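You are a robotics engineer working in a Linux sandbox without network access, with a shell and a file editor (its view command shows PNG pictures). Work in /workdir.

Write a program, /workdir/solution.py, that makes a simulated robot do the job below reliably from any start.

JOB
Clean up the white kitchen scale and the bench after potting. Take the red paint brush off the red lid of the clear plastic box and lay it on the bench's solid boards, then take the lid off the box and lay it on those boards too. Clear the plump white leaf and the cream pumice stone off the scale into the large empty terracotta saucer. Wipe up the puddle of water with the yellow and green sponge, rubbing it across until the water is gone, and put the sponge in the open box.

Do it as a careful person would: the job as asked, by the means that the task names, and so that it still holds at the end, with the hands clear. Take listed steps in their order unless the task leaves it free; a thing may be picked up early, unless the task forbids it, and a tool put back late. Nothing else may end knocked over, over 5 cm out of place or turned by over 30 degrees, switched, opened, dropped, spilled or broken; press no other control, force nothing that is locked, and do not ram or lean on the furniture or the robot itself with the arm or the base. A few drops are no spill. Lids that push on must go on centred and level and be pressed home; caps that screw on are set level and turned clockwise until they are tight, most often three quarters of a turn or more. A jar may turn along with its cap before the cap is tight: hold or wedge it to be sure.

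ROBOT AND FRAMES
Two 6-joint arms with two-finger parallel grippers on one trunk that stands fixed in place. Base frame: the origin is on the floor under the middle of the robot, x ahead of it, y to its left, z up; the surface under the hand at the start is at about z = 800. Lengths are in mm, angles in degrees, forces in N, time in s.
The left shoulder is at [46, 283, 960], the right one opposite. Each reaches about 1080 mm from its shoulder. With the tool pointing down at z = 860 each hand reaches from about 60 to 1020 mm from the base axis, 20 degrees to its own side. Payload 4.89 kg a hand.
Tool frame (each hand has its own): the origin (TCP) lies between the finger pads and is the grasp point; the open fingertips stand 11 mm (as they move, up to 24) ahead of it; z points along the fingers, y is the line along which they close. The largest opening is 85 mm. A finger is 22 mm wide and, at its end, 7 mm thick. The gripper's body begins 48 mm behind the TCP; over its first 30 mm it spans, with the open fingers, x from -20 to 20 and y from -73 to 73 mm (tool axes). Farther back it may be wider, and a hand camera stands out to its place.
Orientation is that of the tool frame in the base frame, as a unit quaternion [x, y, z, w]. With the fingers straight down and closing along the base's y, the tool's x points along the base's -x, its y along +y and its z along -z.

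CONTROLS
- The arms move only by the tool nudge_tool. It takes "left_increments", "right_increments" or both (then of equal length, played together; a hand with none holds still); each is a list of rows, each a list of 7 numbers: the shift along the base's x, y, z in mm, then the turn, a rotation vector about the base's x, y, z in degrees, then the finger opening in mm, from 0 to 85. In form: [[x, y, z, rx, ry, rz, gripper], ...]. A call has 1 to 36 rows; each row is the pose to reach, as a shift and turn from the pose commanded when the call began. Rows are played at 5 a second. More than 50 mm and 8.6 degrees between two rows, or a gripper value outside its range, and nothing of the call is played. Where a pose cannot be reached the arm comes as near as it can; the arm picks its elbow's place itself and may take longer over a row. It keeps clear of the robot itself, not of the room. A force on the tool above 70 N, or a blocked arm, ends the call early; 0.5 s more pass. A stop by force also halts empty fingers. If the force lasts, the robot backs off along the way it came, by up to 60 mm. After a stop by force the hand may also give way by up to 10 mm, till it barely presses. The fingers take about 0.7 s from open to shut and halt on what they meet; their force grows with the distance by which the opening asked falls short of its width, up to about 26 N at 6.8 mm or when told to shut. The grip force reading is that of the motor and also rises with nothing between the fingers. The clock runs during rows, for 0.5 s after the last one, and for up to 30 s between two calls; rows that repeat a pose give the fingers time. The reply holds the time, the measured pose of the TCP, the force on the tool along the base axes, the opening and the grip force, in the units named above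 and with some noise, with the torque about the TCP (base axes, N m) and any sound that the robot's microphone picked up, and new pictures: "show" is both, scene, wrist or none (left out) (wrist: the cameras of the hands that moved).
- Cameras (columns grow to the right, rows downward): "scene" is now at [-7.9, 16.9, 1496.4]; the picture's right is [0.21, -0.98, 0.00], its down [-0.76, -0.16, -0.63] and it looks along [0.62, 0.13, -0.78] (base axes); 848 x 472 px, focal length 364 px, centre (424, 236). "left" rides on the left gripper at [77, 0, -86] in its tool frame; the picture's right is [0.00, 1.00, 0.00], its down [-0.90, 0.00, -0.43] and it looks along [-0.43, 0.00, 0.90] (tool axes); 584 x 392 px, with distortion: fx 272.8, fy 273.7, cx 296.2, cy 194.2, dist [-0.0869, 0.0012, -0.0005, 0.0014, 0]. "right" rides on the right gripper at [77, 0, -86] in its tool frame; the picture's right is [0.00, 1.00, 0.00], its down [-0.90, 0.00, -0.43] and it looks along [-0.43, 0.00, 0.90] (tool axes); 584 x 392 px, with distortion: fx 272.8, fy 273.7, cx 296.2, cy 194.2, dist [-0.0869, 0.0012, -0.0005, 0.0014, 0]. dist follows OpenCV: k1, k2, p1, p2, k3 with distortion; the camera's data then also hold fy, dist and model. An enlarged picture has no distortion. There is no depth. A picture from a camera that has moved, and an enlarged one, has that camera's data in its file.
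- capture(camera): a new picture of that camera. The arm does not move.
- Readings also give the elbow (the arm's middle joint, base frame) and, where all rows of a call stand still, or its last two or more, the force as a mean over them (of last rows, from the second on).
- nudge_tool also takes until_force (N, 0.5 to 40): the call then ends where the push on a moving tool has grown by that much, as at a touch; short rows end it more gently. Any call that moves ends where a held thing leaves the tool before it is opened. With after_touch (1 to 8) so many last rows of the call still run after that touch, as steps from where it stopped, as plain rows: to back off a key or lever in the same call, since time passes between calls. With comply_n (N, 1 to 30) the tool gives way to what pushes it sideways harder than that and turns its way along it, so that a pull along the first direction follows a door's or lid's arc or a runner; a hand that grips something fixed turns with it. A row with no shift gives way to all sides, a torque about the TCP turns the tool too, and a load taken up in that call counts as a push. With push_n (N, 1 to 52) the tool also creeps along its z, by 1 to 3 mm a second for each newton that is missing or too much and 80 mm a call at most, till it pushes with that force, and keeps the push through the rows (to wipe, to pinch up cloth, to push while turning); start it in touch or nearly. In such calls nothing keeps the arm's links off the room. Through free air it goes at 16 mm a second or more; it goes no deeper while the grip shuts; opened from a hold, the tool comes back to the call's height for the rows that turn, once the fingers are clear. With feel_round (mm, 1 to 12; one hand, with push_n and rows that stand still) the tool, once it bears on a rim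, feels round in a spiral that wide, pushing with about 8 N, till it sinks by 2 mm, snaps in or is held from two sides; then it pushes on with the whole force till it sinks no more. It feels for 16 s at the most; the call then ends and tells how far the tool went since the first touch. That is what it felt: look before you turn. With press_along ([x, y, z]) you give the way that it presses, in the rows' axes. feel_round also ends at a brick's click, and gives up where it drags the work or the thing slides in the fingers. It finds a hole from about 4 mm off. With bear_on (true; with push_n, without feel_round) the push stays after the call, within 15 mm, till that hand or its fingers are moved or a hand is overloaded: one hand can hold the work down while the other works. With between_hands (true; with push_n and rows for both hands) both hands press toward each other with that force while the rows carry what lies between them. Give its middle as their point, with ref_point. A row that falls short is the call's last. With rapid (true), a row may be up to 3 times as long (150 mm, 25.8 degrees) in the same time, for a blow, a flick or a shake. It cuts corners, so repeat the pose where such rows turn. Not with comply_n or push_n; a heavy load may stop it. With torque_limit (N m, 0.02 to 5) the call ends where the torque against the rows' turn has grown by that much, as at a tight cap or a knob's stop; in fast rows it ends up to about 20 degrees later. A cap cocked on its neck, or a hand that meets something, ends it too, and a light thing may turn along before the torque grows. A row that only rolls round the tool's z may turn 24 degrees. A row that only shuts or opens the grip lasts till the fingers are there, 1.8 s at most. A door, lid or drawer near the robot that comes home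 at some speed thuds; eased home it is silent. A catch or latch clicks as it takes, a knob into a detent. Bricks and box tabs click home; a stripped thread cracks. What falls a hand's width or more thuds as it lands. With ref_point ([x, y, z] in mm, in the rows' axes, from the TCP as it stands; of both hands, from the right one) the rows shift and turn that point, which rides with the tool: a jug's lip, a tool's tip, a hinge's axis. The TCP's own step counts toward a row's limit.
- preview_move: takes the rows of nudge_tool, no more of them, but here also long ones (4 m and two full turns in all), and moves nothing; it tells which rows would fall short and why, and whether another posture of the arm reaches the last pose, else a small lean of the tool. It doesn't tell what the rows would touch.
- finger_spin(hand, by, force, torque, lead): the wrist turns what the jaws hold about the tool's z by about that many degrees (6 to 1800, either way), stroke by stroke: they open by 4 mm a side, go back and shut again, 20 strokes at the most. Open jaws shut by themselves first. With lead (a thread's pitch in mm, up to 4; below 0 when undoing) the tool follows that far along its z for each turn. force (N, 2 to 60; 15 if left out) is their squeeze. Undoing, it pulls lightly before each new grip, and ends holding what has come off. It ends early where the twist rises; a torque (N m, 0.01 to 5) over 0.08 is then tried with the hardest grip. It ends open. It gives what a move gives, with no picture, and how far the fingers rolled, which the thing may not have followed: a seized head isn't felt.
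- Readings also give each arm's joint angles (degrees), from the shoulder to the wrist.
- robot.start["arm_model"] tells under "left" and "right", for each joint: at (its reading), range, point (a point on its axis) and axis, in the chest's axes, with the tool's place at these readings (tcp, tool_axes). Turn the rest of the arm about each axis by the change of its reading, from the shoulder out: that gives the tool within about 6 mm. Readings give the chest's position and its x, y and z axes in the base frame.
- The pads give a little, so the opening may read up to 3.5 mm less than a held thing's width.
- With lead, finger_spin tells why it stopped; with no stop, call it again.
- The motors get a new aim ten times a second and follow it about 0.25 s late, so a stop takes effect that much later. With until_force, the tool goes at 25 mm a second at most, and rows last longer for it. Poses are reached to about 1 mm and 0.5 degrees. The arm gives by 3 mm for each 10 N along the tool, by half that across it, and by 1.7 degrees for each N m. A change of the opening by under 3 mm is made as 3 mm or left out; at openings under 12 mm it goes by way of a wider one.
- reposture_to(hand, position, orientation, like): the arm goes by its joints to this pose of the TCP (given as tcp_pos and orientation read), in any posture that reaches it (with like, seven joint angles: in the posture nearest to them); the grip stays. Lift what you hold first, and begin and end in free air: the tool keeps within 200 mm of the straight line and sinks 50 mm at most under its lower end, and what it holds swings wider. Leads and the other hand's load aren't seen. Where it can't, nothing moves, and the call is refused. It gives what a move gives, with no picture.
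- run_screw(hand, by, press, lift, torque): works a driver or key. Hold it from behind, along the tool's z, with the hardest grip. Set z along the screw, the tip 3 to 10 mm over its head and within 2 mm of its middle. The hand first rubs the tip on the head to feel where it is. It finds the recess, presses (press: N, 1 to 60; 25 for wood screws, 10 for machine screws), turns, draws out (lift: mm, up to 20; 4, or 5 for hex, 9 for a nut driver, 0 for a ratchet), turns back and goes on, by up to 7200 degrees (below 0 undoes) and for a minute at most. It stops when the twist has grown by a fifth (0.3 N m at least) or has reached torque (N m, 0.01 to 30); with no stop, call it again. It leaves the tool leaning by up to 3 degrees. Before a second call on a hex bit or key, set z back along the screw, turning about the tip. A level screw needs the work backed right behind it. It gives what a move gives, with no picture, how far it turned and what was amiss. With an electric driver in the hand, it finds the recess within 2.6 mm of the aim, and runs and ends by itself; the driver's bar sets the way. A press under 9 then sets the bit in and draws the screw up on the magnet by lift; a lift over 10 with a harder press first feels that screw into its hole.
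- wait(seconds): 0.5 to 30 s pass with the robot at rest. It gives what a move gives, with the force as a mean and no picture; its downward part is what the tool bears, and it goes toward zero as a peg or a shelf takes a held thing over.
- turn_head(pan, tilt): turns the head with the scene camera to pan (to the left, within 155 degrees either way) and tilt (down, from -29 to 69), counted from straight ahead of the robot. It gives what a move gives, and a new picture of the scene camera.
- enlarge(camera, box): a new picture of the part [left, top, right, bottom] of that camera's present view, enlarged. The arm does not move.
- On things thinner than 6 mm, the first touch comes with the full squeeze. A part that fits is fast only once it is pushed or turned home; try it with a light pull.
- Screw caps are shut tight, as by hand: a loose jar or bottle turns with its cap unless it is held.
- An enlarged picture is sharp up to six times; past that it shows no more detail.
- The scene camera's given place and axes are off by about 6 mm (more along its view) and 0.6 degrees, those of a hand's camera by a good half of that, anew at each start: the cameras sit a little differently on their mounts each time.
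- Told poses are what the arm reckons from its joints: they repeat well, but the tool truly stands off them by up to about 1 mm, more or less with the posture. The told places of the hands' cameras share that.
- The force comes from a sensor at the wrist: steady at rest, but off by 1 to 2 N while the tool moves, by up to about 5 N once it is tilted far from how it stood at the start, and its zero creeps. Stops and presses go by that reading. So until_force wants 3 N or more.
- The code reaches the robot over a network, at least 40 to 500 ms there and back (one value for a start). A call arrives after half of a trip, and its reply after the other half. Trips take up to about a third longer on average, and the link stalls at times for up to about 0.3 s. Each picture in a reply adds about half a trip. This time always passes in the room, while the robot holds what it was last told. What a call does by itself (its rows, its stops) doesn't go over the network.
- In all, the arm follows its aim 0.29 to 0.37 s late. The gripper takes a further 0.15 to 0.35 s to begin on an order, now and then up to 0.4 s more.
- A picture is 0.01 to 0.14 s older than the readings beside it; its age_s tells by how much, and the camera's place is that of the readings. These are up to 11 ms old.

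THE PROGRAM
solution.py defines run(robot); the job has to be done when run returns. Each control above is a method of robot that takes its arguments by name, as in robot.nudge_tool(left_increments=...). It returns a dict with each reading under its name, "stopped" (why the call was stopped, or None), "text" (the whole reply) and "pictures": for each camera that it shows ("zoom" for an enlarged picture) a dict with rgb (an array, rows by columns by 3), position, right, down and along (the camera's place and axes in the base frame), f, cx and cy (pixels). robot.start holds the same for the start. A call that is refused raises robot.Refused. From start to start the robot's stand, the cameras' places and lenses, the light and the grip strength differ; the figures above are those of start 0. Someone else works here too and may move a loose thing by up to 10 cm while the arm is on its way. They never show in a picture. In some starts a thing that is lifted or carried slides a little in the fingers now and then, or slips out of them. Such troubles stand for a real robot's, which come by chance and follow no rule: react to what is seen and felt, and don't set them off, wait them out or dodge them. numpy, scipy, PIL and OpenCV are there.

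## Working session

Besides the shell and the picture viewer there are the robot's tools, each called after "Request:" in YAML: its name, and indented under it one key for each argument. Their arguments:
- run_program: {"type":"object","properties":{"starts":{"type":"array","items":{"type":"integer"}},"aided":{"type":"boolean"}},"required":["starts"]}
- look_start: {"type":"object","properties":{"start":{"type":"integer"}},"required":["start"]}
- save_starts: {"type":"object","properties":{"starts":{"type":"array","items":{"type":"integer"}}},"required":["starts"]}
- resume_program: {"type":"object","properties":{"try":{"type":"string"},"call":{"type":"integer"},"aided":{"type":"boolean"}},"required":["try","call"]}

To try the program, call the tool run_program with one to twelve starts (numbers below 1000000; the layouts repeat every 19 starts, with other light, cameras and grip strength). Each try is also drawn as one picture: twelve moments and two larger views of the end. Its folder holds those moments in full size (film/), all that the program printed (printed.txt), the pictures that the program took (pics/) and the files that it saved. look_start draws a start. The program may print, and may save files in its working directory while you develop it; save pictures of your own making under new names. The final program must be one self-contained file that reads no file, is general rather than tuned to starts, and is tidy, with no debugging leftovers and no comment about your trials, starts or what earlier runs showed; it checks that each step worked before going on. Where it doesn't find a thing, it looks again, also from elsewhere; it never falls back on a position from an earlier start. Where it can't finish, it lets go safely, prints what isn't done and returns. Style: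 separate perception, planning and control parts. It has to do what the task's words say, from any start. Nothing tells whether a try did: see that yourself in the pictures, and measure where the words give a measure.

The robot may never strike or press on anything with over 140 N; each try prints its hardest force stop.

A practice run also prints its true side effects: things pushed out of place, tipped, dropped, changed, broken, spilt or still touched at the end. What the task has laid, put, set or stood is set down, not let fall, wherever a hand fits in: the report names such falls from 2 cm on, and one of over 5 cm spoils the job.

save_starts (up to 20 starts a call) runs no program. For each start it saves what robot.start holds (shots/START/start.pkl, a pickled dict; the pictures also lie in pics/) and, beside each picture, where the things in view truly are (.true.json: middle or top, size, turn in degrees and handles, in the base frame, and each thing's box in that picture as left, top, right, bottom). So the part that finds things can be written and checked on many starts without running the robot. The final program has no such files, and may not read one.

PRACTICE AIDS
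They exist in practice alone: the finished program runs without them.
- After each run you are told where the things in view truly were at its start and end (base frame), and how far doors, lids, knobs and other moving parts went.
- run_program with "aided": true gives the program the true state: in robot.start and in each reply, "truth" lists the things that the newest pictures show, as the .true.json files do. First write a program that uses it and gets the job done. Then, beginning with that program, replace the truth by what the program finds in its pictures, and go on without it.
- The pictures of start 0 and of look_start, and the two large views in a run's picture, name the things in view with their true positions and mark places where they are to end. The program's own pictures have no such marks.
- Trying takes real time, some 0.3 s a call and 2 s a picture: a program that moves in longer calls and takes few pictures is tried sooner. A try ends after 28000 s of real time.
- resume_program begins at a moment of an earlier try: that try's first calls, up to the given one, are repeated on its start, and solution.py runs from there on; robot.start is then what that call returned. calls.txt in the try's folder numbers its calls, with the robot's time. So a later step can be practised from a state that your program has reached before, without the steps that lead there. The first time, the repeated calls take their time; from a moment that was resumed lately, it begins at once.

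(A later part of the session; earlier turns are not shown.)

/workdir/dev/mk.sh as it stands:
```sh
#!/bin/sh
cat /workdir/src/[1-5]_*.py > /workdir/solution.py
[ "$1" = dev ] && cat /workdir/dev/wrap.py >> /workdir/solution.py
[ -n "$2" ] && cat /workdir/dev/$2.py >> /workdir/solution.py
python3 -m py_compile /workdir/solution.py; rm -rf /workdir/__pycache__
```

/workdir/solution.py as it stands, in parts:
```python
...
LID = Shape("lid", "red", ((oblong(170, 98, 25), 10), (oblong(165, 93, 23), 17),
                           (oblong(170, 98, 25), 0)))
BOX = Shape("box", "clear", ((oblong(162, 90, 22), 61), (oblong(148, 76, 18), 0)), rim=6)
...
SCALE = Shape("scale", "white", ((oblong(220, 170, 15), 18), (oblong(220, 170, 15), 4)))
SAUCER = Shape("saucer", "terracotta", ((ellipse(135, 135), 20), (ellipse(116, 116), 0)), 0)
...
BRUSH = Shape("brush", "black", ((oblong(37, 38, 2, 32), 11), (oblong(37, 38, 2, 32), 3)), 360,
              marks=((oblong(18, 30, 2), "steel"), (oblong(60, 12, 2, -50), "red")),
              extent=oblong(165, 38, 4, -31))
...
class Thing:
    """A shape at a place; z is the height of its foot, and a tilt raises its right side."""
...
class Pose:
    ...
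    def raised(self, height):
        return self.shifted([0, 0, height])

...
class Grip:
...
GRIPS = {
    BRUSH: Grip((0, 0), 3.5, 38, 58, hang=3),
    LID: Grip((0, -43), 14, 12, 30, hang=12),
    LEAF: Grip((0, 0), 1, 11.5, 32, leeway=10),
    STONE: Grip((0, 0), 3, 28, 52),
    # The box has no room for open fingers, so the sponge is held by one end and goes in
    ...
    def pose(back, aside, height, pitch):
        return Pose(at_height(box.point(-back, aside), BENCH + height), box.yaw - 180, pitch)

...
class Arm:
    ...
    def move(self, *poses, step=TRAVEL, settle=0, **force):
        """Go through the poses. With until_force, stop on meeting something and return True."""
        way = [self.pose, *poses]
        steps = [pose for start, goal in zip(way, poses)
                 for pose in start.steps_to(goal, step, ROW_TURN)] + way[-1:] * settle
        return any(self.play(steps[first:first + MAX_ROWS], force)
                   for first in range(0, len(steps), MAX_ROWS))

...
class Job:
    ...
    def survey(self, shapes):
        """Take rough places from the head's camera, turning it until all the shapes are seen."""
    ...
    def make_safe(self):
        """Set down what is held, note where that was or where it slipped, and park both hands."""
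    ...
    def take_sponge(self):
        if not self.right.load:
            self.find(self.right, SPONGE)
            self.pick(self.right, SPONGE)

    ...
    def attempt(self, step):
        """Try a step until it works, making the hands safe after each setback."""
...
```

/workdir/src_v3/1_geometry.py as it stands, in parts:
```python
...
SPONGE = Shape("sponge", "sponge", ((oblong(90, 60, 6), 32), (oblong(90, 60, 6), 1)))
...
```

Request:
run_program:
  starts: [2002,1047,14,1005,1072,5]
  aided: true

```text
start 2002: the program ran to its end; ended at 94 s after 73 calls; force stops 0; side effects: sponge was laid on the spill, not wiped over it; picture: runs/044_start2002/film.png
truly, at the start (base frame, mm): paint brush middle [717.0, -265.0, 872.0], turned 11.0 degrees; potting bench top [810.0, -250.0, 800.0], turned -90.0 degrees; cuttings box middle [700.0, -250.0, 830.0], turned 1.0 degrees; cocoon plant leaf middle [741.0, 205.0, 823.0], turned -90.0 degrees; pot saucer middle [940.0, 170.0, 810.0], turned -90.0 degrees; pumice stone middle [742.0, 133.0, 829.0], turned -88.0 degrees; sponge middle [720.0, -50.0, 816.0]; lid middle [700.0, -250.0, 859.0], turned 1.0 degrees; kitchen scale tare button middle [634.0, 115.0, 819.0], slid to -0.0 (shut 0.0, open 2.0); shrivelled leaf middle [893.0, -482.0, 803.0], turned -55.0 degrees; kitchen scale middle [720.0, 170.0, 809.0], turned -90.0 degrees; cream glazed pot middle [925.0, -635.0, 858.0], turned -90.0 degrees; tool drawer middle [766.0, -250.0, 705.0], slid to 0.0 (shut 0.0, open 320.0)
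truly, at the end (base frame, mm): paint brush middle [717.0, -265.0, 872.0], turned 11.0 degrees; cuttings box middle [700.0, -250.0, 830.0], turned 1.0 degrees; cocoon plant leaf middle [962.0, 170.0, 810.0], turned 0.0 degrees; pot saucer middle [940.0, 170.0, 810.0], turned -90.0 degrees; pumice stone middle [916.0, 170.0, 816.0], turned -89.0 degrees; sponge middle [720.0, -50.0, 816.0]; lid middle [950.0, 305.0, 894.0], turned -90.0 degrees; fertiliser jar middle [950.0, 305.0, 849.0], turned -90.0 degrees; kitchen scale middle [720.0, 170.0, 809.0], turned -90.0 degrees; label drawer middle [767.0, 288.0, 705.0], slid to 0.0 (shut 0.0, open 320.0); kitchen scale tare button middle [634.0, 115.0, 819.0], slid to -0.0 (shut 0.0, open 2.0); young cocoon plant middle [1210.0, 155.0, 909.0], turned -90.0 degrees; mint green pot middle [1210.0, 155.0, 849.0], turned -90.0 degrees; lid middle [700.0, -250.0, 859.0], turned 1.0 degrees; watering can middle [1200.0, 410.0, 894.0], turned -90.0 degrees
truly, parts that move: kitchen scale tare button slides from 0 (shut) to 2 (open) mm: -0 at the start, -0 to -0 on the way, -0 at the end; tool drawer slides from 0 (shut) to 320 (open) mm: 0 at the start, 0 to 0 on the way, 0 at the end; label drawer slides from 0 (shut) to 320 (open) mm: 0 at the start, 0 to 0 on the way, 0 at the end
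True
True

start 1047: the program ran to its end; ended at 100 s after 72 calls; force stops 0; side effects: sponge was laid on the spill, not wiped over it; picture: runs/044_start1047/film.png
truly, at the start (base frame, mm): paint brush middle [667.0, -315.0, 872.0], turned 11.0 degrees; cuttings box middle [650.0, -300.0, 830.0], turned 1.0 degrees; cocoon plant leaf middle [691.0, 155.0, 823.0], turned -90.0 degrees; pot saucer middle [890.0, 120.0, 810.0], turned -90.0 degrees; pumice stone middle [692.0, 83.0, 829.0], turned -88.0 degrees; sponge middle [670.0, -100.0, 816.0]; lid middle [650.0, -300.0, 859.0], turned 1.0 degrees; kitchen scale tare button middle [584.0, 65.0, 819.0], slid to -0.0 (shut 0.0, open 2.0); kitchen scale middle [670.0, 120.0, 809.0], turned -90.0 degrees
truly, at the end (base frame, mm): paint brush middle [667.0, -315.0, 872.0], turned 11.0 degrees; cuttings box middle [650.0, -300.0, 830.0], turned 1.0 degrees; cocoon plant leaf middle [912.0, 120.0, 810.0], turned -1.0 degrees; pot saucer middle [890.0, 120.0, 810.0], turned -90.0 degrees; pumice stone middle [867.0, 123.0, 816.0], turned -90.0 degrees; sponge middle [670.0, -100.0, 816.0]; lid middle [900.0, 255.0, 894.0], turned -90.0 degrees; fertiliser jar middle [900.0, 255.0, 849.0], turned -90.0 degrees; kitchen scale middle [670.0, 120.0, 809.0], turned -90.0 degrees; label drawer middle [717.0, 238.0, 705.0], slid to 0.0 (shut 0.0, open 320.0); kitchen scale tare button middle [584.0, 65.0, 819.0], slid to -0.0 (shut 0.0, open 2.0); young cocoon plant middle [1160.0, 105.0, 909.0], turned -90.0 degrees; mint green pot middle [1160.0, 105.0, 849.0], turned -90.0 degrees; lid middle [650.0, -300.0, 859.0], turned 1.0 degrees; watering can middle [1150.0, 360.0, 894.0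], turned -90.0 degrees
truly, parts that move: kitchen scale tare button slides from 0 (shut) to 2 (open) mm: -0 at the start, -0 to -0 on the way, -0 at the end; label drawer slides from 0 (shut) to 320 (open) mm: 0 at the start, 0 to 0 on the way, 0 at the end; tool drawer slides from 0 (shut) to 320 (open) mm: 0 at the start, 0 to 0 on the way, 0 at the end
True
True

start 14: the program ran to its end; ended at 100 s after 72 calls; force stops 0; side effects: sponge was laid on the spill, not wiped over it; picture: runs/044_start14/film.png
truly, at the start (base frame, mm): paint brush middle [667.0, -315.0, 872.0], turned 11.0 degrees; potting bench top [760.0, -300.0, 800.0], turned -90.0 degrees; cuttings box middle [650.0, -300.0, 830.0], turned 1.0 degrees; cocoon plant leaf middle [691.0, 155.0, 823.0], turned -90.0 degrees; pot saucer middle [890.0, 120.0, 810.0], turned -90.0 degrees; pumice stone middle [692.0, 83.0, 829.0], turned -88.0 degrees; sponge middle [670.0, -100.0, 816.0]; lid middle [650.0, -300.0, 859.0], turned 1.0 degrees; kitchen scale middle [670.0, 120.0, 809.0], turned -90.0 degrees; kitchen scale tare button middle [584.0, 65.0, 819.0], slid to -0.0 (shut 0.0, open 2.0); lid middle [900.0, 255.0, 894.0], turned -90.0 degrees; fertiliser jar middle [900.0, 255.0, 849.0], turned -90.0 degrees; tool drawer middle [716.0, -300.0, 705.0], slid to 0.0 (shut 0.0, open 320.0); label drawer middle [717.0, 238.0, 705.0], slid to 0.0 (shut 0.0, open 320.0); shrivelled leaf middle [843.0, -532.0, 803.0], turned -55.0 degrees
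truly, at the end (base frame, mm): paint brush middle [667.0, -315.0, 872.0], turned 11.0 degrees; cuttings box middle [650.0, -300.0, 830.0], turned 1.0 degrees; cocoon plant leaf middle [911.0, 123.0, 810.0], turned 0.0 degrees; pot saucer middle [890.0, 120.0, 810.0], turned -90.0 degrees; pumice stone middle [866.0, 117.0, 816.0], turned -88.0 degrees; sponge middle [670.0, -100.0, 816.0]; lid middle [900.0, 255.0, 894.0], turned -90.0 degrees; fertiliser jar middle [900.0, 255.0, 849.0], turned -90.0 degrees; kitchen scale middle [670.0, 120.0, 809.0], turned -90.0 degrees; label drawer middle [717.0, 238.0, 705.0], slid to 0.0 (shut 0.0, open 320.0); young cocoon plant middle [1160.0, 105.0, 909.0], turned -90.0 degrees; kitchen scale tare button middle [584.0, 65.0, 819.0], slid to -0.0 (shut 0.0, open 2.0); mint green pot middle [1160.0, 105.0, 849.0], turned -90.0 degrees; lid middle [650.0, -300.0, 859.0], turned 1.0 degrees; watering can middle [1150.0, 360.0, 894.0], turned -90.0 degrees; arrowhead plant pot middle [1275.0, 225.0, 831.0], turned -90.0 degrees
truly, parts that move: kitchen scale tare button slides from 0 (shut) to 2 (open) mm: -0 at the start, -0 to -0 on the way, -0 at the end; tool drawer slides from 0 (shut) to 320 (open) mm: 0 at the start, 0 to 0 on the way, 0 at the end; label drawer slides from 0 (shut) to 320 (open) mm: 0 at the start, 0 to 0 on the way, 0 at the end
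True
True

start 1005: the program ran to its end; ended at 100 s after 73 calls; force stops 0; side effects: sponge was laid on the spill, not wiped over it; picture: runs/044_start1005/film.png
truly, at the start (base frame, mm): paint brush middle [717.0, -265.0, 872.0], turned 11.0 degrees; cuttings box middle [700.0, -250.0, 830.0], turned 1.0 degrees; cocoon plant leaf middle [741.0, 205.0, 823.0], turned -90.0 degrees; pot saucer middle [940.0, 170.0, 810.0], turned -90.0 degrees; pumice stone middle [742.0, 133.0, 829.0], turned -88.0 degrees; sponge middle [720.0, -50.0, 816.0]; lid middle [700.0, -250.0, 859.0], turned 1.0 degrees; shrivelled leaf middle [893.0, -482.0, 803.0], turned -55.0 degrees; kitchen scale tare button middle [634.0, 115.0, 819.0], slid to -0.0 (shut 0.0, open 2.0); tool drawer middle [766.0, -250.0, 705.0], slid to 0.0 (shut 0.0, open 320.0); cream glazed pot middle [925.0, -635.0, 858.0], turned -90.0 degrees
truly, at the end (base frame, mm): paint brush middle [717.0, -265.0, 872.0], turned 11.0 degrees; cuttings box middle [700.0, -250.0, 830.0], turned 1.0 degrees; cocoon plant leaf middle [962.0, 177.0, 810.0], turned 3.0 degrees; pot saucer middle [940.0, 170.0, 810.0], turned -90.0 degrees; pumice stone middle [917.0, 163.0, 816.0], turned -88.0 degrees; sponge middle [720.0, -50.0, 816.0]; lid middle [950.0, 305.0, 894.0], turned -90.0 degrees; fertiliser jar middle [950.0, 305.0, 849.0], turned -90.0 degrees; kitchen scale middle [720.0, 170.0, 809.0], turned -90.0 degrees; kitchen scale tare button middle [634.0, 115.0, 819.0], slid to -0.0 (shut 0.0, open 2.0); label drawer middle [767.0, 288.0, 705.0], slid to 0.0 (shut 0.0, open 320.0); young cocoon plant middle [1210.0, 155.0, 909.0], turned -90.0 degrees; mint green pot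 middle [1210.0, 155.0, 849.0], turned -90.0 degrees; lid middle [700.0, -250.0, 859.0], turned 1.0 degrees; watering can middle [1200.0, 410.0, 894.0], turned -90.0 degrees
truly, parts that move: kitchen scale tare button slides from 0 (shut) to 2 (open) mm: -0 at the start, -0 to -0 on the way, -0 at the end; tool drawer slides from 0 (shut) to 320 (open) mm: 0 at the start, 0 to 0 on the way, 0 at the end; label drawer slides from 0 (shut) to 320 (open) mm: 0 at the start, 0 to 0 on the way, 0 at the end
True
True

start 1072: the program ran to its end; ended at 119 s after 64 calls; force stops 0; side effects: sponge was laid on the spill, not wiped over it; picture: runs/044_start1072/film.png
truly, at the start (base frame, mm): paint brush middle [667.0, -215.0, 872.0], turned 11.0 degrees; potting bench top [760.0, -200.0, 800.0], turned -90.0 degrees; cuttings box middle [650.0, -200.0, 830.0], turned 1.0 degrees; cocoon plant leaf middle [691.0, 255.0, 823.0], turned -90.0 degrees; pot saucer middle [890.0, 220.0, 810.0], turned -90.0 degrees; pumice stone middle [692.0, 183.0, 829.0], turned -88.0 degrees; sponge middle [670.0, 0.0, 816.0]; lid middle [650.0, -200.0, 859.0], turned 1.0 degrees; kitchen scale tare button middle [584.0, 165.0, 819.0], slid to -0.0 (shut 0.0, open 2.0); kitchen scale middle [670.0, 220.0, 809.0], turned -90.0 degrees; lid middle [900.0, 355.0, 894.0], turned -90.0 degrees
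truly, at the end (base frame, mm): paint brush middle [667.0, -215.0, 872.0], turned 11.0 degrees; cuttings box middle [650.0, -200.0, 830.0], turned 1.0 degrees; cocoon plant leaf middle [909.0, 215.0, 810.0], turned 0.0 degrees; pot saucer middle [890.0, 220.0, 810.0], turned -90.0 degrees; pumice stone middle [867.0, 228.0, 816.0], turned -89.0 degrees; sponge middle [670.0, 0.0, 816.0]; lid middle [900.0, 355.0, 894.0], turned -90.0 degrees; fertiliser jar middle [900.0, 355.0, 849.0], turned -90.0 degrees; kitchen scale middle [670.0, 220.0, 809.0], turned -90.0 degrees; label drawer middle [717.0, 338.0, 705.0], slid to 0.0 (shut 0.0, open 320.0); young cocoon plant middle [1160.0, 205.0, 909.0], turned -90.0 degrees; kitchen scale tare button middle [584.0, 165.0, 819.0], slid to -0.0 (shut 0.0, open 2.0); mint green pot middle [1160.0, 205.0, 849.0], turned -90.0 degrees; watering can middle [1150.0, 460.0, 894.0], turned -90.0 degrees; lid middle [650.0, -200.0, 859.0], turned 1.0 degrees; sprung prong of the tweezer spoon middle [676.0, -722.0, 805.0], turned to -0.0 degrees (shut 0.0, open 15.0)
truly, parts that move: kitchen scale tare button slides from 0 (shut) to 2 (open) mm: -0 at the start, -0 to -0 on the way, -0 at the end; sprung prong of the tweezer spoon turns from 0 (shut) to 15 (open) degrees: -0 at the start, -0 to -0 on the way, -0 at the end; label drawer slides from 0 (shut) to 320 (open) mm: 0 at the start, 0 to 0 on the way, 0 at the end; tool drawer slides from 0 (shut) to 320 (open) mm: 0 at the start, 0 to 0 on the way, 0 at the end
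True
True

start 5: the program ran to its end; ended at 104 s after 64 calls; force stops 0; side effects: sponge was laid on the spill, not wiped over it; picture: runs/044_start5/film.png
truly, at the start (base frame, mm): paint brush middle [667.0, -265.0, 872.0], turned 11.0 degrees; potting bench top [760.0, -250.0, 800.0], turned -90.0 degrees; cuttings box middle [650.0, -250.0, 830.0], turned 1.0 degrees; cocoon plant leaf middle [691.0, 205.0, 823.0], turned -90.0 degrees; pot saucer middle [890.0, 170.0, 810.0], turned -90.0 degrees; pumice stone middle [692.0, 133.0, 829.0], turned -88.0 degrees; sponge middle [670.0, -50.0, 816.0]; lid middle [650.0, -250.0, 859.0], turned 1.0 degrees; kitchen scale tare button middle [584.0, 115.0, 819.0], slid to -0.0 (shut 0.0, open 2.0); kitchen scale middle [670.0, 170.0, 809.0], turned -90.0 degrees
truly, at the end (base frame, mm): paint brush middle [667.0, -265.0, 872.0], turned 11.0 degrees; cuttings box middle [650.0, -250.0, 830.0], turned 1.0 degrees; cocoon plant leaf middle [911.0, 170.0, 810.0], turned 0.0 degrees; pot saucer middle [890.0, 170.0, 810.0], turned -90.0 degrees; pumice stone middle [867.0, 170.0, 816.0], turned -88.0 degrees; sponge middle [670.0, -50.0, 816.0]; lid middle [900.0, 305.0, 894.0], turned -90.0 degrees; fertiliser jar middle [900.0, 305.0, 849.0], turned -90.0 degrees; kitchen scale middle [670.0, 170.0, 809.0], turned -90.0 degrees; label drawer middle [717.0, 288.0, 705.0], slid to 0.0 (shut 0.0, open 320.0); kitchen scale tare button middle [584.0, 115.0, 819.0], slid to -0.0 (shut 0.0, open 2.0); young cocoon plant middle [1160.0, 155.0, 909.0], turned -90.0 degrees; mint green pot middle [1160.0, 155.0, 849.0], turned -90.0 degrees; lid middle [650.0, -250.0, 859.0], turned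 1.0 degrees; watering can middle [1150.0, 410.0, 894.0], turned -90.0 degrees
truly, parts that move: kitchen scale tare button slides from 0 (shut) to 2 (open) mm: -0 at the start, -0 to -0 on the way, -0 at the end; label drawer slides from 0 (shut) to 320 (open) mm: 0 at the start, 0 to 0 on the way, 0 at the end; tool drawer slides from 0 (shut) to 320 (open) mm: 0 at the start, 0 to 0 on the way, 0 at the end
True
True
```

```bash
cd /workdir && for f in runs/044*/log.txt; do echo "== $f"; grep -v "true\|LOC\|preview\|capture" $f | grep -B4 -A5 -m1 -E "gap (8|9|10|11|12)\.[0-9] gf [123]" | cut -c1-130; done
```

```text
== runs/044_start1005/log.txt
17 t32 l 2 [739. 209. 889.] gap 31.6 gf 0.1 F [-0.1, -0.2, 0.1] 
18 t35 l 9 [739. 209. 844.] gap 31.6 gf 0.0 F [-0.6, 0.0, 0.3] 
19 t37 l 8 [739. 208. 841.] gap 31.6 gf 0.1 F [-0.4, 0.0, 0.9] stopped in row 5 (left hand): TOUCH
20 t38 l 1 [739. 209. 843.] gap 31.6 gf 0.1 F [-0.1, 0.2, 0.7] 
21 t40 l 3 [739. 209. 843.] gap 11.6 gf 24.3 F [-0.3, 0.3, 0.4] 
24 t41 l 3 [739. 209. 860.] gap 11.6 gf 24.8 F [0.3, -0.2, -0.1] 
25 t47 l 25 [953. 170. 859.] gap 11.6 gf 24.4 F [-1.3, -0.1, 0.1] 
26 t48 l 1 [953. 170. 859.] gap 11.6 gf 24.6 F [-0.9, 0.2, 0.2] 
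28 t50 l 2 [954. 170. 849.] gap 11.6 gf 24.9 F [-0.8, -0.1, -0.2] 
29 t53 l 19 [953. 170. 831.] gap 11.6 gf 25.2 F [-0.6, 0.1, 1.0] stopped in row 15 (left hand): TOUCH
== runs/044_start1047/log.txt
17 t31 l 2 [689. 158. 888.] gap 32.0 gf 0.1 F [-0.1, -0.5, 0.5] 
18 t34 l 9 [689. 158. 844.] gap 32.0 gf 0.1 F [0.2, -0.1, 1.0] 
19 t36 l 8 [689. 157. 840.] gap 32.0 gf 0.0 F [0.5, -0.3, 1.1] stopped in row 6 (left hand): TOUCH
20 t37 l 1 [689. 157. 842.] gap 32.0 gf 0.0 F [0.4, -0.6, 0.4] 
21 t39 l 3 [689. 157. 842.] gap 11.2 gf 20.9 F [0.4, -0.6, 0.6] 
23 t40 l 3 [689. 157. 859.] gap 11.2 gf 20.6 F [0.2, -0.4, 0.6] 
24 t46 l 25 [907. 120. 859.] gap 11.2 gf 20.8 F [-0.2, 0.1, 0.6] 
25 t47 l 1 [907. 120. 860.] gap 11.2 gf 20.2 F [-0.2, 0.1, 0.7] 
27 t49 l 2 [908. 120. 850.] gap 11.2 gf 20.9 F [0.4, 0.2, 0.9] 
28 t53 l 19 [908. 120. 829.] gap 11.2 gf 20.6 F [-0.2, -0.2, 1.4] stopped in row 17 (left hand): TOUCH
== runs/044_start1072/log.txt
16 t37 l 2 [688. 255. 888.] gap 32.3 gf 0.1 F [-0.9, -0.6, 0.4] 
17 t40 l 9 [689. 255. 844.] gap 32.3 gf 0.1 F [-0.8, 0.0, 0.3] 
18 t42 l 8 [688. 255. 840.] gap 32.3 gf 0.4 F [-0.3, -0.1, 0.7] stopped in row 6 (left hand): TOUCH
19 t43 l 1 [688. 255. 842.] gap 32.3 gf 0.0 F [-0.5, 0.5, -0.2] 
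20 t45 l 3 [688. 255. 842.] gap 11.2 gf 28.3 F [-0.4, 0.5, 0.3] 
22 t47 l 3 [689. 255. 860.] gap 11.2 gf 27.7 F [-0.1, -0.2, -0.2] 
23 t53 l 25 [907. 219. 859.] gap 9.9 gf 27.9 F [-0.8, -0.1, 0.2] 
24 t55 l 1 [907. 219. 859.] gap 9.9 gf 28.0 F [-0.8, -0.1, 0.4] 
26 t57 l 2 [908. 219. 850.] gap 9.9 gf 27.8 F [-0.6, 0.1, 0.6] 
27 t62 l 19 [908. 219. 828.] gap 9.9 gf 27.8 F [-0.4, 0.0, 0.8] stopped in row 17 (left hand): TOUCH
== runs/044_start14/log.txt
17 t32 l 2 [689. 156. 889.] gap 31.5 gf 0.2 F [-0.3, 0.1, -0.3] 
18 t34 l 9 [689. 155. 844.] gap 31.5 gf 0.2 F [0.2, 0.4, 0.0] 
19 t36 l 8 [689. 155. 841.] gap 31.5 gf 0.1 F [-0.1, 0.0, 0.2] stopped in row 6 (left hand): TOUCH
20 t37 l 1 [689. 156. 842.] gap 31.5 gf 0.0 F [-0.2, -0.1, -0.2] 
21 t39 l 3 [689. 156. 842.] gap 11.1 gf 26.1 F [0.0, 0.2, -0.3] 
23 t41 l 3 [688. 156. 860.] gap 11.1 gf 25.3 F [-0.1, -0.3, -0.5] 
24 t46 l 25 [908. 119. 859.] gap 9.9 gf 26.1 F [-0.3, 0.0, -0.8] 
25 t48 l 1 [908. 119. 860.] gap 9.9 gf 26.2 F [-0.4, 0.1, -0.6] 
27 t49 l 2 [909. 119. 850.] gap 9.9 gf 25.8 F [-0.2, -0.1, 0.2] 
28 t53 l 19 [909. 119. 829.] gap 9.9 gf 25.4 F [0.2, 0.7, 0.6] stopped in row 17 (left hand): TOUCH
== runs/044_start2002/log.txt
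17 t30 l 2 [739. 207. 889.] gap 32.3 gf 0.2 F [-0.1, -0.2, 0.3] 
18 t32 l 9 [738. 207. 844.] gap 32.3 gf 0.0 F [-0.1, -0.1, 0.5] 
19 t34 l 8 [738. 207. 841.] gap 32.3 gf 0.1 F [-0.3, 0.0, 1.0] stopped in row 6 (left hand): TOUCH
20 t35 l 1 [738. 207. 842.] gap 32.3 gf 0.1 F [-0.2, -0.1, 0.4] 
21 t37 l 3 [738. 207. 842.] gap 11.5 gf 26.7 F [0.1, 0.0, 0.4] 
24 t38 l 3 [739. 208. 859.] gap 11.5 gf 27.2 F [-0.3, 0.1, -0.3] 
25 t44 l 25 [953. 168. 858.] gap 11.5 gf 26.9 F [-0.6, 0.0, -0.4] 
26 t45 l 1 [953. 169. 859.] gap 11.5 gf 26.8 F [-0.7, 0.1, -0.2] 
28 t46 l 2 [954. 169. 849.] gap 11.5 gf 26.7 F [-0.2, 0.4, 0.5] 
29 t50 l 19 [953. 169. 831.] gap 11.5 gf 26.5 F [0.2, -0.3, 0.6] stopped in row 16 (left hand): TOUCH
== runs/044_start5/log.txt
16 t36 l 2 [688. 206. 888.] gap 32.5 gf 0.0 F [0.5, 0.2, -0.5] 
17 t38 l 9 [688. 206. 844.] gap 32.5 gf 0.1 F [0.5, 0.2, 0.6] 
18 t40 l 8 [688. 206. 841.] gap 32.5 gf 0.0 F [0.5, -0.2, 0.7] stopped in row 6 (left hand): TOUCH
19 t41 l 1 [688. 206. 842.] gap 32.5 gf 0.0 F [0.3, -0.2, 0.0] 
20 t43 l 3 [688. 206. 842.] gap 11.2 gf 28.9 F [0.8, 0.1, -0.4] 
22 t45 l 3 [688. 206. 860.] gap 11.2 gf 28.9 F [0.4, 0.1, -0.8] 
23 t50 l 25 [907. 170. 860.] gap 11.2 gf 28.8 F [-0.3, 0.2, 0.3] 
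24 t52 l 1 [907. 170. 860.] gap 11.2 gf 29.0 F [-0.1, 0.2, 0.3] 
26 t53 l 2 [908. 171. 849.] gap 11.2 gf 29.3 F [0.6, 0.1, -0.4] 
27 t57 l 19 [909. 171. 829.] gap 11.2 gf 28.8 F [0.5, 0.4, 1.1] stopped in row 17 (left hand): TOUCH
```

```bash
cd /workdir && cat dev/x_slip.py; sh dev/mk.sh dev x_slip
```

```text
# emulate one slip per thing
_play=Arm.play; _S={}
def _run2(robot,_r=_run):
    rng=np.random.default_rng(int(abs(robot.start['left_tcp_pos'][0]*10+robot.start['right_tcp_pos'][1]*1000))+SEED)
    for sh,(lo,hi) in {BRUSH:(5,130),LEAF:(30,190),STONE:(30,190),SPONGE:(0,1)}.items(): _S[sh]=dict(d=rng.uniform(lo,hi),p0=None)
    _S[SPONGE]['mode']=rng.choice(['first','look','box']); _S[SPONGE]['d']={'first':rng.uniform(10,150),'look':0,'box':rng.uniform(20,130)}[_S[SPONGE]['mode']]
    _r(robot)
SEED=0
_run=_run2
def play(self,steps,force):
    s=self.load and _S.get(self.load.shape)
    if s and not force and self.load.shape is SPONGE and s['mode']!='first':
        if s['mode']=='look' and steps[-1].pitch>13 or s['mode']=='box' and steps[-1].pitch>1: s=None
    if s and not force:
        if s['p0'] is None: s['p0']=self.pose.position[:2]
        ks=[k for k,p in enumerate(steps) if distance(p.position[:2],s['p0'])>s['d']+18]
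        if s.get('mode')=='look': ks=[len(steps)-1]
        if ks:
            k=ks[0]; steps=steps[:k+2]; rows=self.rows(steps); key=list(rows)[0]
            for r in rows[key][max(0,k-2):]: r[6]=min(85,self.gap+(28 if self.load.shape is SPONGE else 10))
            rows[key]+=[rows[key][-1]]*2
            self.reply=self.robot.nudge_tool(**rows); self.pose,self.rotation=self.measured(); self.opening=rows[key][-1][6]
            print('FAKE SLIP',self.load.shape.name,round(s['d']),s.get('mode',''),_T[_N[self.load.shape.name]]['centre'],_T[_N[self.load.shape.name]].get('tilt')); _log('FAKE SLIP')
            del _S[self.load.shape]; self.slipped=True; raise Setback('fake')
    return _play(self,steps,force)
Arm.play=play
```

Request:
run_program:
  starts: [1069,1011,1012,1013]
  aided: true

```text
start 1069: the program ran to its end; ended at 492 s after 289 calls; force stops 0; side effects: none; picture: runs/045_start1069/film.png
truly, at the start (base frame, mm): paint brush middle [667.0, -265.0, 872.0], turned 11.0 degrees; cuttings box middle [650.0, -250.0, 830.0], turned 1.0 degrees; cocoon plant leaf middle [691.0, 205.0, 823.0], turned -90.0 degrees; pot saucer middle [890.0, 170.0, 810.0], turned -90.0 degrees; pumice stone middle [692.0, 133.0, 829.0], turned -88.0 degrees; sponge middle [670.0, -50.0, 816.0]; lid middle [650.0, -250.0, 859.0], turned 1.0 degrees; kitchen scale tare button middle [584.0, 115.0, 819.0], slid to -0.0 (shut 0.0, open 2.0); kitchen scale middle [670.0, 170.0, 809.0], turned -90.0 degrees
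truly, at the end (base frame, mm): paint brush middle [662.0, -548.0, 806.0], turned 1.0 degrees; potting bench top [760.0, -250.0, 800.0], turned -90.0 degrees; cuttings box middle [655.0, -248.0, 830.0], turned 0.0 degrees; cocoon plant leaf middle [911.0, 170.0, 810.0], turned 0.0 degrees; pot saucer middle [890.0, 170.0, 810.0], turned -90.0 degrees; pumice stone middle [866.0, 171.0, 816.0], turned -89.0 degrees; sponge middle [650.0, -247.0, 820.0]; lid middle [659.0, -389.0, 813.0], turned -1.0 degrees; kitchen scale tare button middle [584.0, 115.0, 819.0], slid to -0.0 (shut 0.0, open 2.0); kitchen scale middle [670.0, 170.0, 809.0], turned -90.0 degrees
truly, parts that move: kitchen scale tare button slides from 0 (shut) to 2 (open) mm: -0 at the start, -0 to -0 on the way, -0 at the end; label drawer slides from 0 (shut) to 320 (open) mm: 0 at the start, 0 to 0 on the way, 0 at the end; tool drawer slides from 0 (shut) to 320 (open) mm: 0 at the start, 0 to 0 on the way, 0 at the end; sprung prong of the tweezer spoon turns from 0 (shut) to 15 (open) degrees: -0 at the start, -0 to -0 on the way, -0 at the end; cloth drawer slides from 0 (shut) to 320 (open) mm: 0 at the start, 0 to 0 on the way, 0 at the end
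FAKE SLIP brush 44  [667.0, -286.0, 874.0] 4
Setback: fake.
FAKE SLIP leaf 89  [765.0, 196.0, 823.0] 90
Setback: fake.
FAKE SLIP sponge 83 box [756.0, -185.0, 833.0] None
Setback: fake.
The job is done.

start 1011: the program ran to its end; ended at 524 s after 281 calls; force stops 0; side effects: none; picture: runs/045_start1011/film.png
truly, at the start (base frame, mm): paint brush middle [667.0, -215.0, 872.0], turned 11.0 degrees; potting bench top [760.0, -200.0, 800.0], turned -90.0 degrees; cuttings box middle [650.0, -200.0, 830.0], turned 1.0 degrees; cocoon plant leaf middle [691.0, 255.0, 823.0], turned -90.0 degrees; pot saucer middle [890.0, 220.0, 810.0], turned -90.0 degrees; pumice stone middle [692.0, 183.0, 829.0], turned -88.0 degrees; sponge middle [670.0, 0.0, 816.0]; lid middle [650.0, -200.0, 859.0], turned 1.0 degrees; kitchen scale tare button middle [584.0, 165.0, 819.0], slid to -0.0 (shut 0.0, open 2.0); kitchen scale middle [670.0, 220.0, 809.0], turned -90.0 degrees
truly, at the end (base frame, mm): paint brush middle [661.0, -500.0, 806.0], turned 1.0 degrees; potting bench top [760.0, -200.0, 800.0], turned -90.0 degrees; cuttings box middle [653.0, -200.0, 830.0], turned 1.0 degrees; cocoon plant leaf middle [885.0, 162.0, 810.0], turned 1.0 degrees; pot saucer middle [867.0, 161.0, 810.0], turned -91.0 degrees; pumice stone middle [843.0, 160.0, 816.0], turned -88.0 degrees; sponge middle [646.0, -200.0, 820.0]; kitchen scale tare button middle [584.0, 165.0, 819.0], slid to -0.0 (shut 0.0, open 2.0); lid middle [659.0, -343.0, 813.0], turned 1.0 degrees; kitchen scale middle [670.0, 220.0, 809.0], turned -90.0 degrees; sprung prong of the tweezer spoon middle [676.0, -722.0, 805.0], turned to -0.0 degrees (shut 0.0, open 15.0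)
truly, parts that move: kitchen scale tare button slides from 0 (shut) to 2 (open) mm: -0 at the start, -0 to -0 on the way, -0 at the end; sprung prong of the tweezer spoon turns from 0 (shut) to 15 (open) degrees: -0 at the start, -0 to -0 on the way, -0 at the end; label drawer slides from 0 (shut) to 320 (open) mm: 0 at the start, 0 to 0 on the way, 0 at the end; tool drawer slides from 0 (shut) to 320 (open) mm: 0 at the start, 0 to 0 on the way, 0 at the end; cloth drawer slides from 0 (shut) to 320 (open) mm: 0 at the start, 0 to 0 on the way, 0 at the end
FAKE SLIP brush 111  [665.0, -289.0, 806.0] 0
Setback: fake.
FAKE SLIP leaf 73  [742.0, 234.0, 823.0] 30
Setback: fake.
FAKE SLIP sponge 0 look [842.0, -123.0, 816.0] None
Setback: fake.
The job is done.

start 1012: the program ran to its end; ended at 561 s after 312 calls; force stops 0; side effects: none; picture: runs/045_start1012/film.png
truly, at the start (base frame, mm): paint brush middle [667.0, -265.0, 872.0], turned 11.0 degrees; potting bench top [760.0, -250.0, 800.0], turned -90.0 degrees; cuttings box middle [650.0, -250.0, 830.0], turned 1.0 degrees; cocoon plant leaf middle [691.0, 205.0, 823.0], turned -90.0 degrees; pot saucer middle [890.0, 170.0, 810.0], turned -90.0 degrees; pumice stone middle [692.0, 133.0, 829.0], turned -88.0 degrees; sponge middle [670.0, -50.0, 816.0]; lid middle [650.0, -250.0, 859.0], turned 1.0 degrees; kitchen scale tare button middle [584.0, 115.0, 819.0], slid to -0.0 (shut 0.0, open 2.0); kitchen scale middle [670.0, 170.0, 809.0], turned -90.0 degrees
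truly, at the end (base frame, mm): paint brush middle [661.0, -551.0, 806.0], turned 1.0 degrees; potting bench top [760.0, -250.0, 800.0], turned -90.0 degrees; cuttings box middle [651.0, -250.0, 830.0], turned 1.0 degrees; cocoon plant leaf middle [910.0, 170.0, 810.0], turned 0.0 degrees; pot saucer middle [890.0, 170.0, 810.0], turned -90.0 degrees; pumice stone middle [866.0, 172.0, 816.0], turned -88.0 degrees; sponge middle [645.0, -251.0, 820.0]; lid middle [660.0, -391.0, 813.0], turned 0.0 degrees; kitchen scale tare button middle [584.0, 115.0, 819.0], slid to -0.0 (shut 0.0, open 2.0); kitchen scale middle [670.0, 170.0, 809.0], turned -90.0 degrees
truly, parts that move: kitchen scale tare button slides from 0 (shut) to 2 (open) mm: -0 at the start, -0 to -0 on the way, -0 at the end; label drawer slides from 0 (shut) to 320 (open) mm: 0 at the start, 0 to 0 on the way, 0 at the end; tool drawer slides from 0 (shut) to 320 (open) mm: 0 at the start, 0 to 0 on the way, 0 at the end; sprung prong of the tweezer spoon turns from 0 (shut) to 15 (open) degrees: -0 at the start, -0 to -0 on the way, -0 at the end; cloth drawer slides from 0 (shut) to 320 (open) mm: 0 at the start, 0 to 0 on the way, 0 at the end
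FAKE SLIP brush 66  [660.0, -353.0, 806.0] 0
Setback: fake.
FAKE SLIP leaf 104  [764.0, 190.0, 823.0] 30
Setback: fake.
FAKE SLIP sponge 92 box [791.0, -226.0, 847.0] None
Setback: fake.
Setback: what the right hand held has slipped out.
Setback: what the right hand held has slipped out.
The job is done.

start 1013: the program ran to its end; ended at 582 s after 340 calls; force stops 0; side effects: none; picture: runs/045_start1013/film.png
truly, at the start (base frame, mm): paint brush middle [667.0, -315.0, 872.0], turned 11.0 degrees; potting bench top [760.0, -300.0, 800.0], turned -90.0 degrees; cuttings box middle [650.0, -300.0, 830.0], turned 1.0 degrees; cocoon plant leaf middle [691.0, 155.0, 823.0], turned -90.0 degrees; pot saucer middle [890.0, 120.0, 810.0], turned -90.0 degrees; pumice stone middle [692.0, 83.0, 829.0], turned -88.0 degrees; sponge middle [670.0, -100.0, 816.0]; lid middle [650.0, -300.0, 859.0], turned 1.0 degrees; kitchen scale tare button middle [584.0, 65.0, 819.0], slid to -0.0 (shut 0.0, open 2.0); kitchen scale middle [670.0, 120.0, 809.0], turned -90.0 degrees; shrivelled leaf middle [843.0, -532.0, 803.0], turned -55.0 degrees; lid middle [900.0, 255.0, 894.0], turned -90.0 degrees; cream glazed pot middle [875.0, -685.0, 858.0], turned -90.0 degrees; tool drawer middle [716.0, -300.0, 705.0], slid to 0.0 (shut 0.0, open 320.0); fertiliser jar middle [900.0, 255.0, 849.0], turned -90.0 degrees; label drawer middle [717.0, 238.0, 705.0], slid to 0.0 (shut 0.0, open 320.0)
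truly, at the end (base frame, mm): paint brush middle [663.0, -598.0, 806.0], turned 1.0 degrees; potting bench top [760.0, -300.0, 800.0], turned -90.0 degrees; cuttings box middle [652.0, -298.0, 830.0], turned 0.0 degrees; cocoon plant leaf middle [910.0, 120.0, 810.0], turned 0.0 degrees; pot saucer middle [890.0, 120.0, 810.0], turned -90.0 degrees; pumice stone middle [863.0, 121.0, 817.0], turned -120.0 degrees; sponge middle [645.0, -298.0, 820.0]; lid middle [659.0, -441.0, 813.0], turned 0.0 degrees; kitchen scale tare button middle [584.0, 65.0, 819.0], slid to -0.0 (shut 0.0, open 2.0); kitchen scale middle [670.0, 120.0, 809.0], turned -90.0 degrees
truly, parts that move: kitchen scale tare button slides from 0 (shut) to 2 (open) mm: -0 at the start, -0 to -0 on the way, -0 at the end; tool drawer slides from 0 (shut) to 320 (open) mm: 0 at the start, 0 to 0 on the way, 0 at the end; label drawer slides from 0 (shut) to 320 (open) mm: 0 at the start, 0 to 0 on the way, 0 at the end; sprung prong of the tweezer spoon turns from 0 (shut) to 15 (open) degrees: -0 at the start, -0 to -0 on the way, -0 at the end; cloth drawer slides from 0 (shut) to 320 (open) mm: 0 at the start, 0 to 0 on the way, 0 at the end
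FAKE SLIP brush 77  [662.0, -432.0, 806.0] 179
Setback: fake.
FAKE SLIP leaf 82  [774.0, 140.0, 823.0] 30
Setback: fake.
FAKE SLIP stone 139  [796.0, 184.0, 811.0] 27
Setback: fake.
FAKE SLIP sponge 0 look [842.0, -221.0, 816.0] None
Setback: fake.
The job is done.
```

```bash
cd /workdir; grep -n -B8 -A6 "true pot saucer" runs/045_start1011/log.txt | cut -c1-150; echo ======; awk '/FAKE SLIP/{n++} n>=3' runs/045_start1012/log.txt | grep -v preview | cut -c1-170 | head -120
```

```text
149-121 t254 l 9 [691. 253. 844.] gap 31.6 gf 0.0 F [0.2, 0.4, -0.3] 
150-122 t256 l 8 [691. 253. 841.] gap 31.6 gf 0.1 F [0.1, 0.0, 0.8] stopped in row 5 (left hand): TOUCH
151-123 t257 l 1 [691. 254. 842.] gap 31.6 gf 0.1 F [0.1, 0.2, 0.3] 
152-124 t259 l 3 [691. 254. 842.] gap 11.6 gf 21.9 F [0.1, -0.1, 0.2] 
153-126 t261 l 3 [691. 253. 860.] gap 11.6 gf 22.1 F [-0.4, -0.3, -0.7] 
154-      true cocoon plant leaf [692.0, 255.0, 823.0] -> [692.0, 254.0, 841.0] -88.0 29
155-127 t266 l 20 [810. 235. 860.] gap 21.3 gf 0.0 F [0.0, 0.2, -0.4] 
156-      true cocoon plant leaf [692.0, 254.0, 841.0] -> [742.0, 234.0, 823.0] -1.0 30
157:      true pot saucer [890.0, 220.0, 810.0] -> [867.0, 161.0, 810.0] -91.0 0
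158-FAKE SLIP
159-128 t268 l 4 [810. 235. 900.] gap 21.3 gf 0.0 F [0.5, -0.3, -0.5] 
160-130 t269 l 2 [810. 234. 950.] gap 21.3 gf 0.1 F [0.1, -0.1, -0.8] 
161-132 t272 l 11 [ 480.  330. 1100.] gap 85.3 gf 0.0 F [0.1, 0.2, -0.2] 
162-134 t275 l 8 [ 670.  219. 1030.] gap 85.3 gf 0.0 F [0.0, -0.2, 0.0] 
163-135 capture taken
======
FAKE SLIP
233 t428 r 10 [ 500. -449. 1100.] gap 85.3 gf 0.1 F [-0.3, 0.6, -0.3] 
235 t431 r 9 [ 699. -234.  990.] gap 85.3 gf 0.2 F [-0.2, 0.3, -0.3] 
236 capture taken
   LOC sponge [ 825. -222.] yaw 10 z 804 s 0.69 err [33.6  3.7] 10
   LOC sponge [ 828. -222.] yaw 10 z 800 s 0.68 err [37.1  4.3] 10
238 t435 r 5 [ 828. -222.  990.] gap 85.3 gf 0.1 F [0.2, 0.5, -0.7] 
239 capture taken
   LOC sponge [ 803. -230.] yaw 26 z 800 s 0.66 err [12.5 -3.7] 26
   LOC sponge [ 806. -226.] yaw 43 z 800 s 0.58 err [14.6  0.4] 43
   LOC sponge [ 792. -227.] yaw 43 z 800 s 0.81 err [ 1.1 -1.3] 43
240 capture taken
   LOC box [ 686. -213.] yaw -90 z 800 s 0.46 err [35.9 37.1] 89
242 t440 r 3 [ 792. -228.  990.] gap 85.3 gf 0.0 F [0.4, -0.9, -0.4] 
243 capture taken
   LOC sponge [ 807. -225.] yaw 42 z 800 s 0.76 err [15.6  0.8] 42
244 t443 r 4 [ 822. -226.  915.] gap 0.0 gf 35.9 F [0.2, 0.0, 0.6] 
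245 t444 r 24 [ 822. -226.  915.] gap 0.0 gf 35.4 F [0.1, -0.1, 0.7] stopped in row 1 (right hand): the held thing left the tool; the commanded pose is now the measured o
246 t445 r 4 [ 822. -226.  954.] gap 0.0 gf 35.7 F [0.8, 0.3, -0.6] 
248 t448 r 12 [ 500. -449. 1100.] gap 85.3 gf 0.0 F [0.5, -0.1, -0.3] 
250 t452 r 11 [ 807. -226.  990.] gap 85.3 gf 0.1 F [0.7, 0.1, -0.5] 
251 capture taken
   LOC sponge [ 806. -222.] yaw 43 z 800 s 0.70 err [14.9  3.9] 43
252 capture taken
   LOC box [ 649. -251.] yaw 0 z 800 s 0.56 err [-0.7 -1. ] -1
254 t455 r 3 [ 806. -223.  990.] gap 85.3 gf 0.0 F [0.1, -0.4, 0.2] 
255 capture taken
   LOC sponge [ 806. -223.] yaw 43 z 800 s 0.71 err [15.5  3.2] 43
256 t458 r 4 [ 822. -224.  916.] gap 0.0 gf 34.5 F [0.3, 0.0, 0.9] 
      true sponge [791.0, -226.0, 847.0] -> [790.0, -220.0, 848.0] None None
257 t460 r 24 [ 822. -224.  893.] gap 0.0 gf 33.5 F [0.8, -0.3, 2.0] stopped in row 9 (right hand): TOUCH
      true sponge [790.0, -220.0, 848.0] -> [788.0, -218.0, 844.0] None None
258 t462 r 3 [ 822. -224.  892.] gap 0.0 gf 34.1 F [0.6, -0.6, 1.9] 
259 t466 r 22 [ 880. -223.  884.] gap 0.0 gf 33.9 F [-0.5, -0.2, 0.5] stopped in row 17 (right hand): the held thing left the tool; the commanded pose is now the measured
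      true sponge [788.0, -218.0, 843.0] -> [836.0, -234.0, 816.0] None None
260 t467 r 4 [ 880. -224.  922.] gap 0.0 gf 33.7 F [0.9, 0.3, -0.5] 
262 t469 r 1 [ 880. -224.  949.] gap 0.0 gf 33.8 F [0.0, 0.3, -0.1] 
264 t472 r 14 [ 500. -450. 1099.] gap 85.3 gf 0.0 F [0.0, -0.1, 0.4] 
266 t476 r 11 [ 806. -222.  990.] gap 85.3 gf 0.0 F [0.0, -0.2, 0.2] 
267 capture taken
   LOC sponge [ 836. -235.] yaw 10 z 800 s 0.86 err [ 0.3 -1.5] 10
268 capture taken
   LOC box [ 650. -250.] yaw -1 z 800 s 0.56 err [-0.3  0. ] -2
270 t479 r 3 [ 836. -236.  990.] gap 85.3 gf 0.0 F [-1.0, -0.2, -0.3] 
271 capture taken
   LOC sponge [ 836. -235.] yaw 9 z 800 s 0.83 err [-0.2 -1.1] 9
272 t484 r 14 [ 838. -250.  915.] gap 0.0 gf 35.3 F [-0.6, -0.1, 0.2] 
273 t488 r 24 [ 839. -250.  853.] gap 0.0 gf 34.3 F [-0.1, -0.5, 2.1] stopped in row 19 (right hand): TOUCH
274 t490 r 3 [ 839. -250.  852.] gap 0.0 gf 33.9 F [0.0, -0.5, 3.3] 
275 t495 r 24 [ 855. -344.  830.] gap 0.0 gf 35.8 F [0.0, 1.1, -0.1] 
      true sponge [836.0, -234.0, 816.0] -> [843.0, -272.0, 833.0] None None
276 t498 r 9 [ 854. -344.  915.] gap 0.0 gf 36.2 F [-0.3, -0.2, 0.1] 
279 t502 r 15 [ 835. -234.  990.] gap 85.3 gf 0.1 F [0.0, -0.4, -0.4] 
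280 capture taken
   LOC sponge [ 848. -278.] yaw -10 z 800 s 0.50 err [ 5.2 -6.2] -10
   LOC sponge [ 848. -278.] yaw -10 z 804 s 0.51 err [ 5.  -5.6] -10
   LOC sponge [ 848. -278.] yaw -10 z 800 s 0.50 err [ 5.2 -6.2] -10
   LOC sponge [ 842. -274.] yaw 9 z 800 s 0.73 err [-0.6 -1.6] 9
282 t509 r 15 [ 843. -281.  916.] gap 0.0 gf 34.8 F [-0.2, 0.3, 0.6] 
283 t512 r 24 [ 844. -281.  880.] gap 0.0 gf 33.7 F [-0.3, -0.2, 2.6] stopped in row 13 (right hand): TOUCH
284 t514 r 3 [ 844. -281.  879.] gap 0.0 gf 33.6 F [0.0, 0.0, 3.0] 
285 t517 r 14 [ 852. -336.  873.] gap 0.0 gf 34.9 F [-0.3, -0.2, 0.3] 
      true sponge [843.0, -272.0, 831.0] -> [847.0, -300.0, 830.0] None None
286 t519 r 5 [ 851. -336.  915.] gap 0.0 gf 35.2 F [0.2, 0.7, -0.7] 
      true sponge [847.0, -300.0, 830.0] -> [849.0, -316.0, 816.0] None None
289 t523 r 15 [ 842. -273.  990.] gap 85.3 gf 0.0 F [0.1, -0.3, -0.1] 
290 capture taken
   LOC sponge [ 850. -318.] yaw 9 z 800 s 0.95 err [ 1.3 -2.4] 9
292 t526 r 4 [ 850. -318.  990.] gap 85.3 gf 0.0 F [0.6, -0.4, -0.5] 
293 capture taken
   LOC sponge [ 850. -317.] yaw 8 z 800 s 0.92 err [ 1.  -0.6] 8
295 t530 r 10 [ 810. -322.  879.] gap 85.3 gf 0.1 F [-0.5, -1.2, 0.3] 
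296 capture taken
   LOC sponge [ 848. -317.] yaw 8 z 800 s 0.76 err [-1.4 -0.6] 8
297 t532 r 2 [ 808. -322.  874.] gap 85.3 gf 0.0 F [-0.3, -1.4, 0.2] 
298 t535 r 9 [ 808. -322.  830.] gap 85.3 gf 0.0 F [-1.3, -1.3, 0.5] 
299 t537 r 3 [ 808. -322.  831.] gap 41.0 gf 5.8 F [-3.0, -1.5, 3.8] 
301 t541 r 16 [ 659. -250.  956.] gap 40.7 gf 3.9 F [0.0, 0.0, -0.3] 
      true sponge [852.0, -315.0, 816.0] -> [682.0, -249.0, 911.0] None None
302 capture taken
   LOC box [ 650. -251.] yaw 1 z 800 s 0.72 err [ 0.4 -0.5] 0
303 t544 r 3 [ 643. -251.  954.] gap 40.7 gf 4.4 F [0.4, 0.6, -1.0] 
      true sponge [682.0, -249.0, 911.0] -> [665.0, -250.0, 909.0] None None
304 t549 r 24 [ 642. -251.  884.] gap 40.7 gf 4.7 F [-0.9, -0.1, 1.9] 
      true sponge [665.0, -250.0, 909.0] -> [666.0, -250.0, 842.0] None None
305 t551 r 3 [ 642. -251.  884.] gap 58.3 gf 1.2 F [-0.4, -0.3, 1.1] 
306 t553 r 3 [ 642. -251.  884.] gap 70.6 gf 0.1 F [-0.2, -0.3, 1.2] 
      true sponge [666.0, -250.0, 845.0] -> [645.0, -251.0, 820.0] None None
307 t555 r 5 [ 642. -251.  933.] gap 70.6 gf 0.2 F [0.3, 0.1, -0.7] 
309 t557 r 4 [ 650. -250.  990.] gap 85.3 gf 0.0 F [-0.2, 0.0, -0.3] 
310 capture taken
   LOC sponge [ 646. -251.] yaw 1 z 804 s 0.92 err [ 0.5 -0.1] 1
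311 capture taken
   LOC box [ 650. -251.] yaw 1 z 800 s 0.73 err [-0.8 -1. ] -0
312 t561 r 8 [ 500. -449. 1100.] gap 85.3 gf 0.2 F [-0.2, 0.3, -0.1] 
```

```bash
cd /workdir && sed -n 66,76p runs/039_start2003/calls.txt; cat > dev/x_stow.py <<'E'
import os
def _run(robot):
    job=Job(robot); job.box_open=True
    job.things[BOX]=Thing(BOX,np.array([652.,-198]),0,800); job.things[BRUSH]=Thing(BRUSH,np.array([692.,-500]),0,800)
    job.survey([LID,SPONGE,SCALE,SAUCER])
    normal=GRIPS[SPONGE]
    GRIPS[SPONGE]=replace(normal,**VARIANT)
    job.take_sponge()
    GRIPS[SPONGE]=normal
    job.right.move(job.right.pose.raised(60),step=10)
    print(VARIANT,job.attempt(job.stow_sponge)); job.make_safe()
E
sh dev/mk.sh dev x_stow; echo 'VARIANT=dict(pitch=56)' >> solution.py
```

```text
66 126.7 s nudge_tool
67 129.5 s nudge_tool
68 134.5 s nudge_tool
69 138.0 s nudge_tool
70 138.2 s preview_move
71 139.8 s nudge_tool
72 139.9 s capture
73 142.8 s nudge_tool
74 142.9 s preview_move
75 145.3 s nudge_tool
76 145.4 s capture
```

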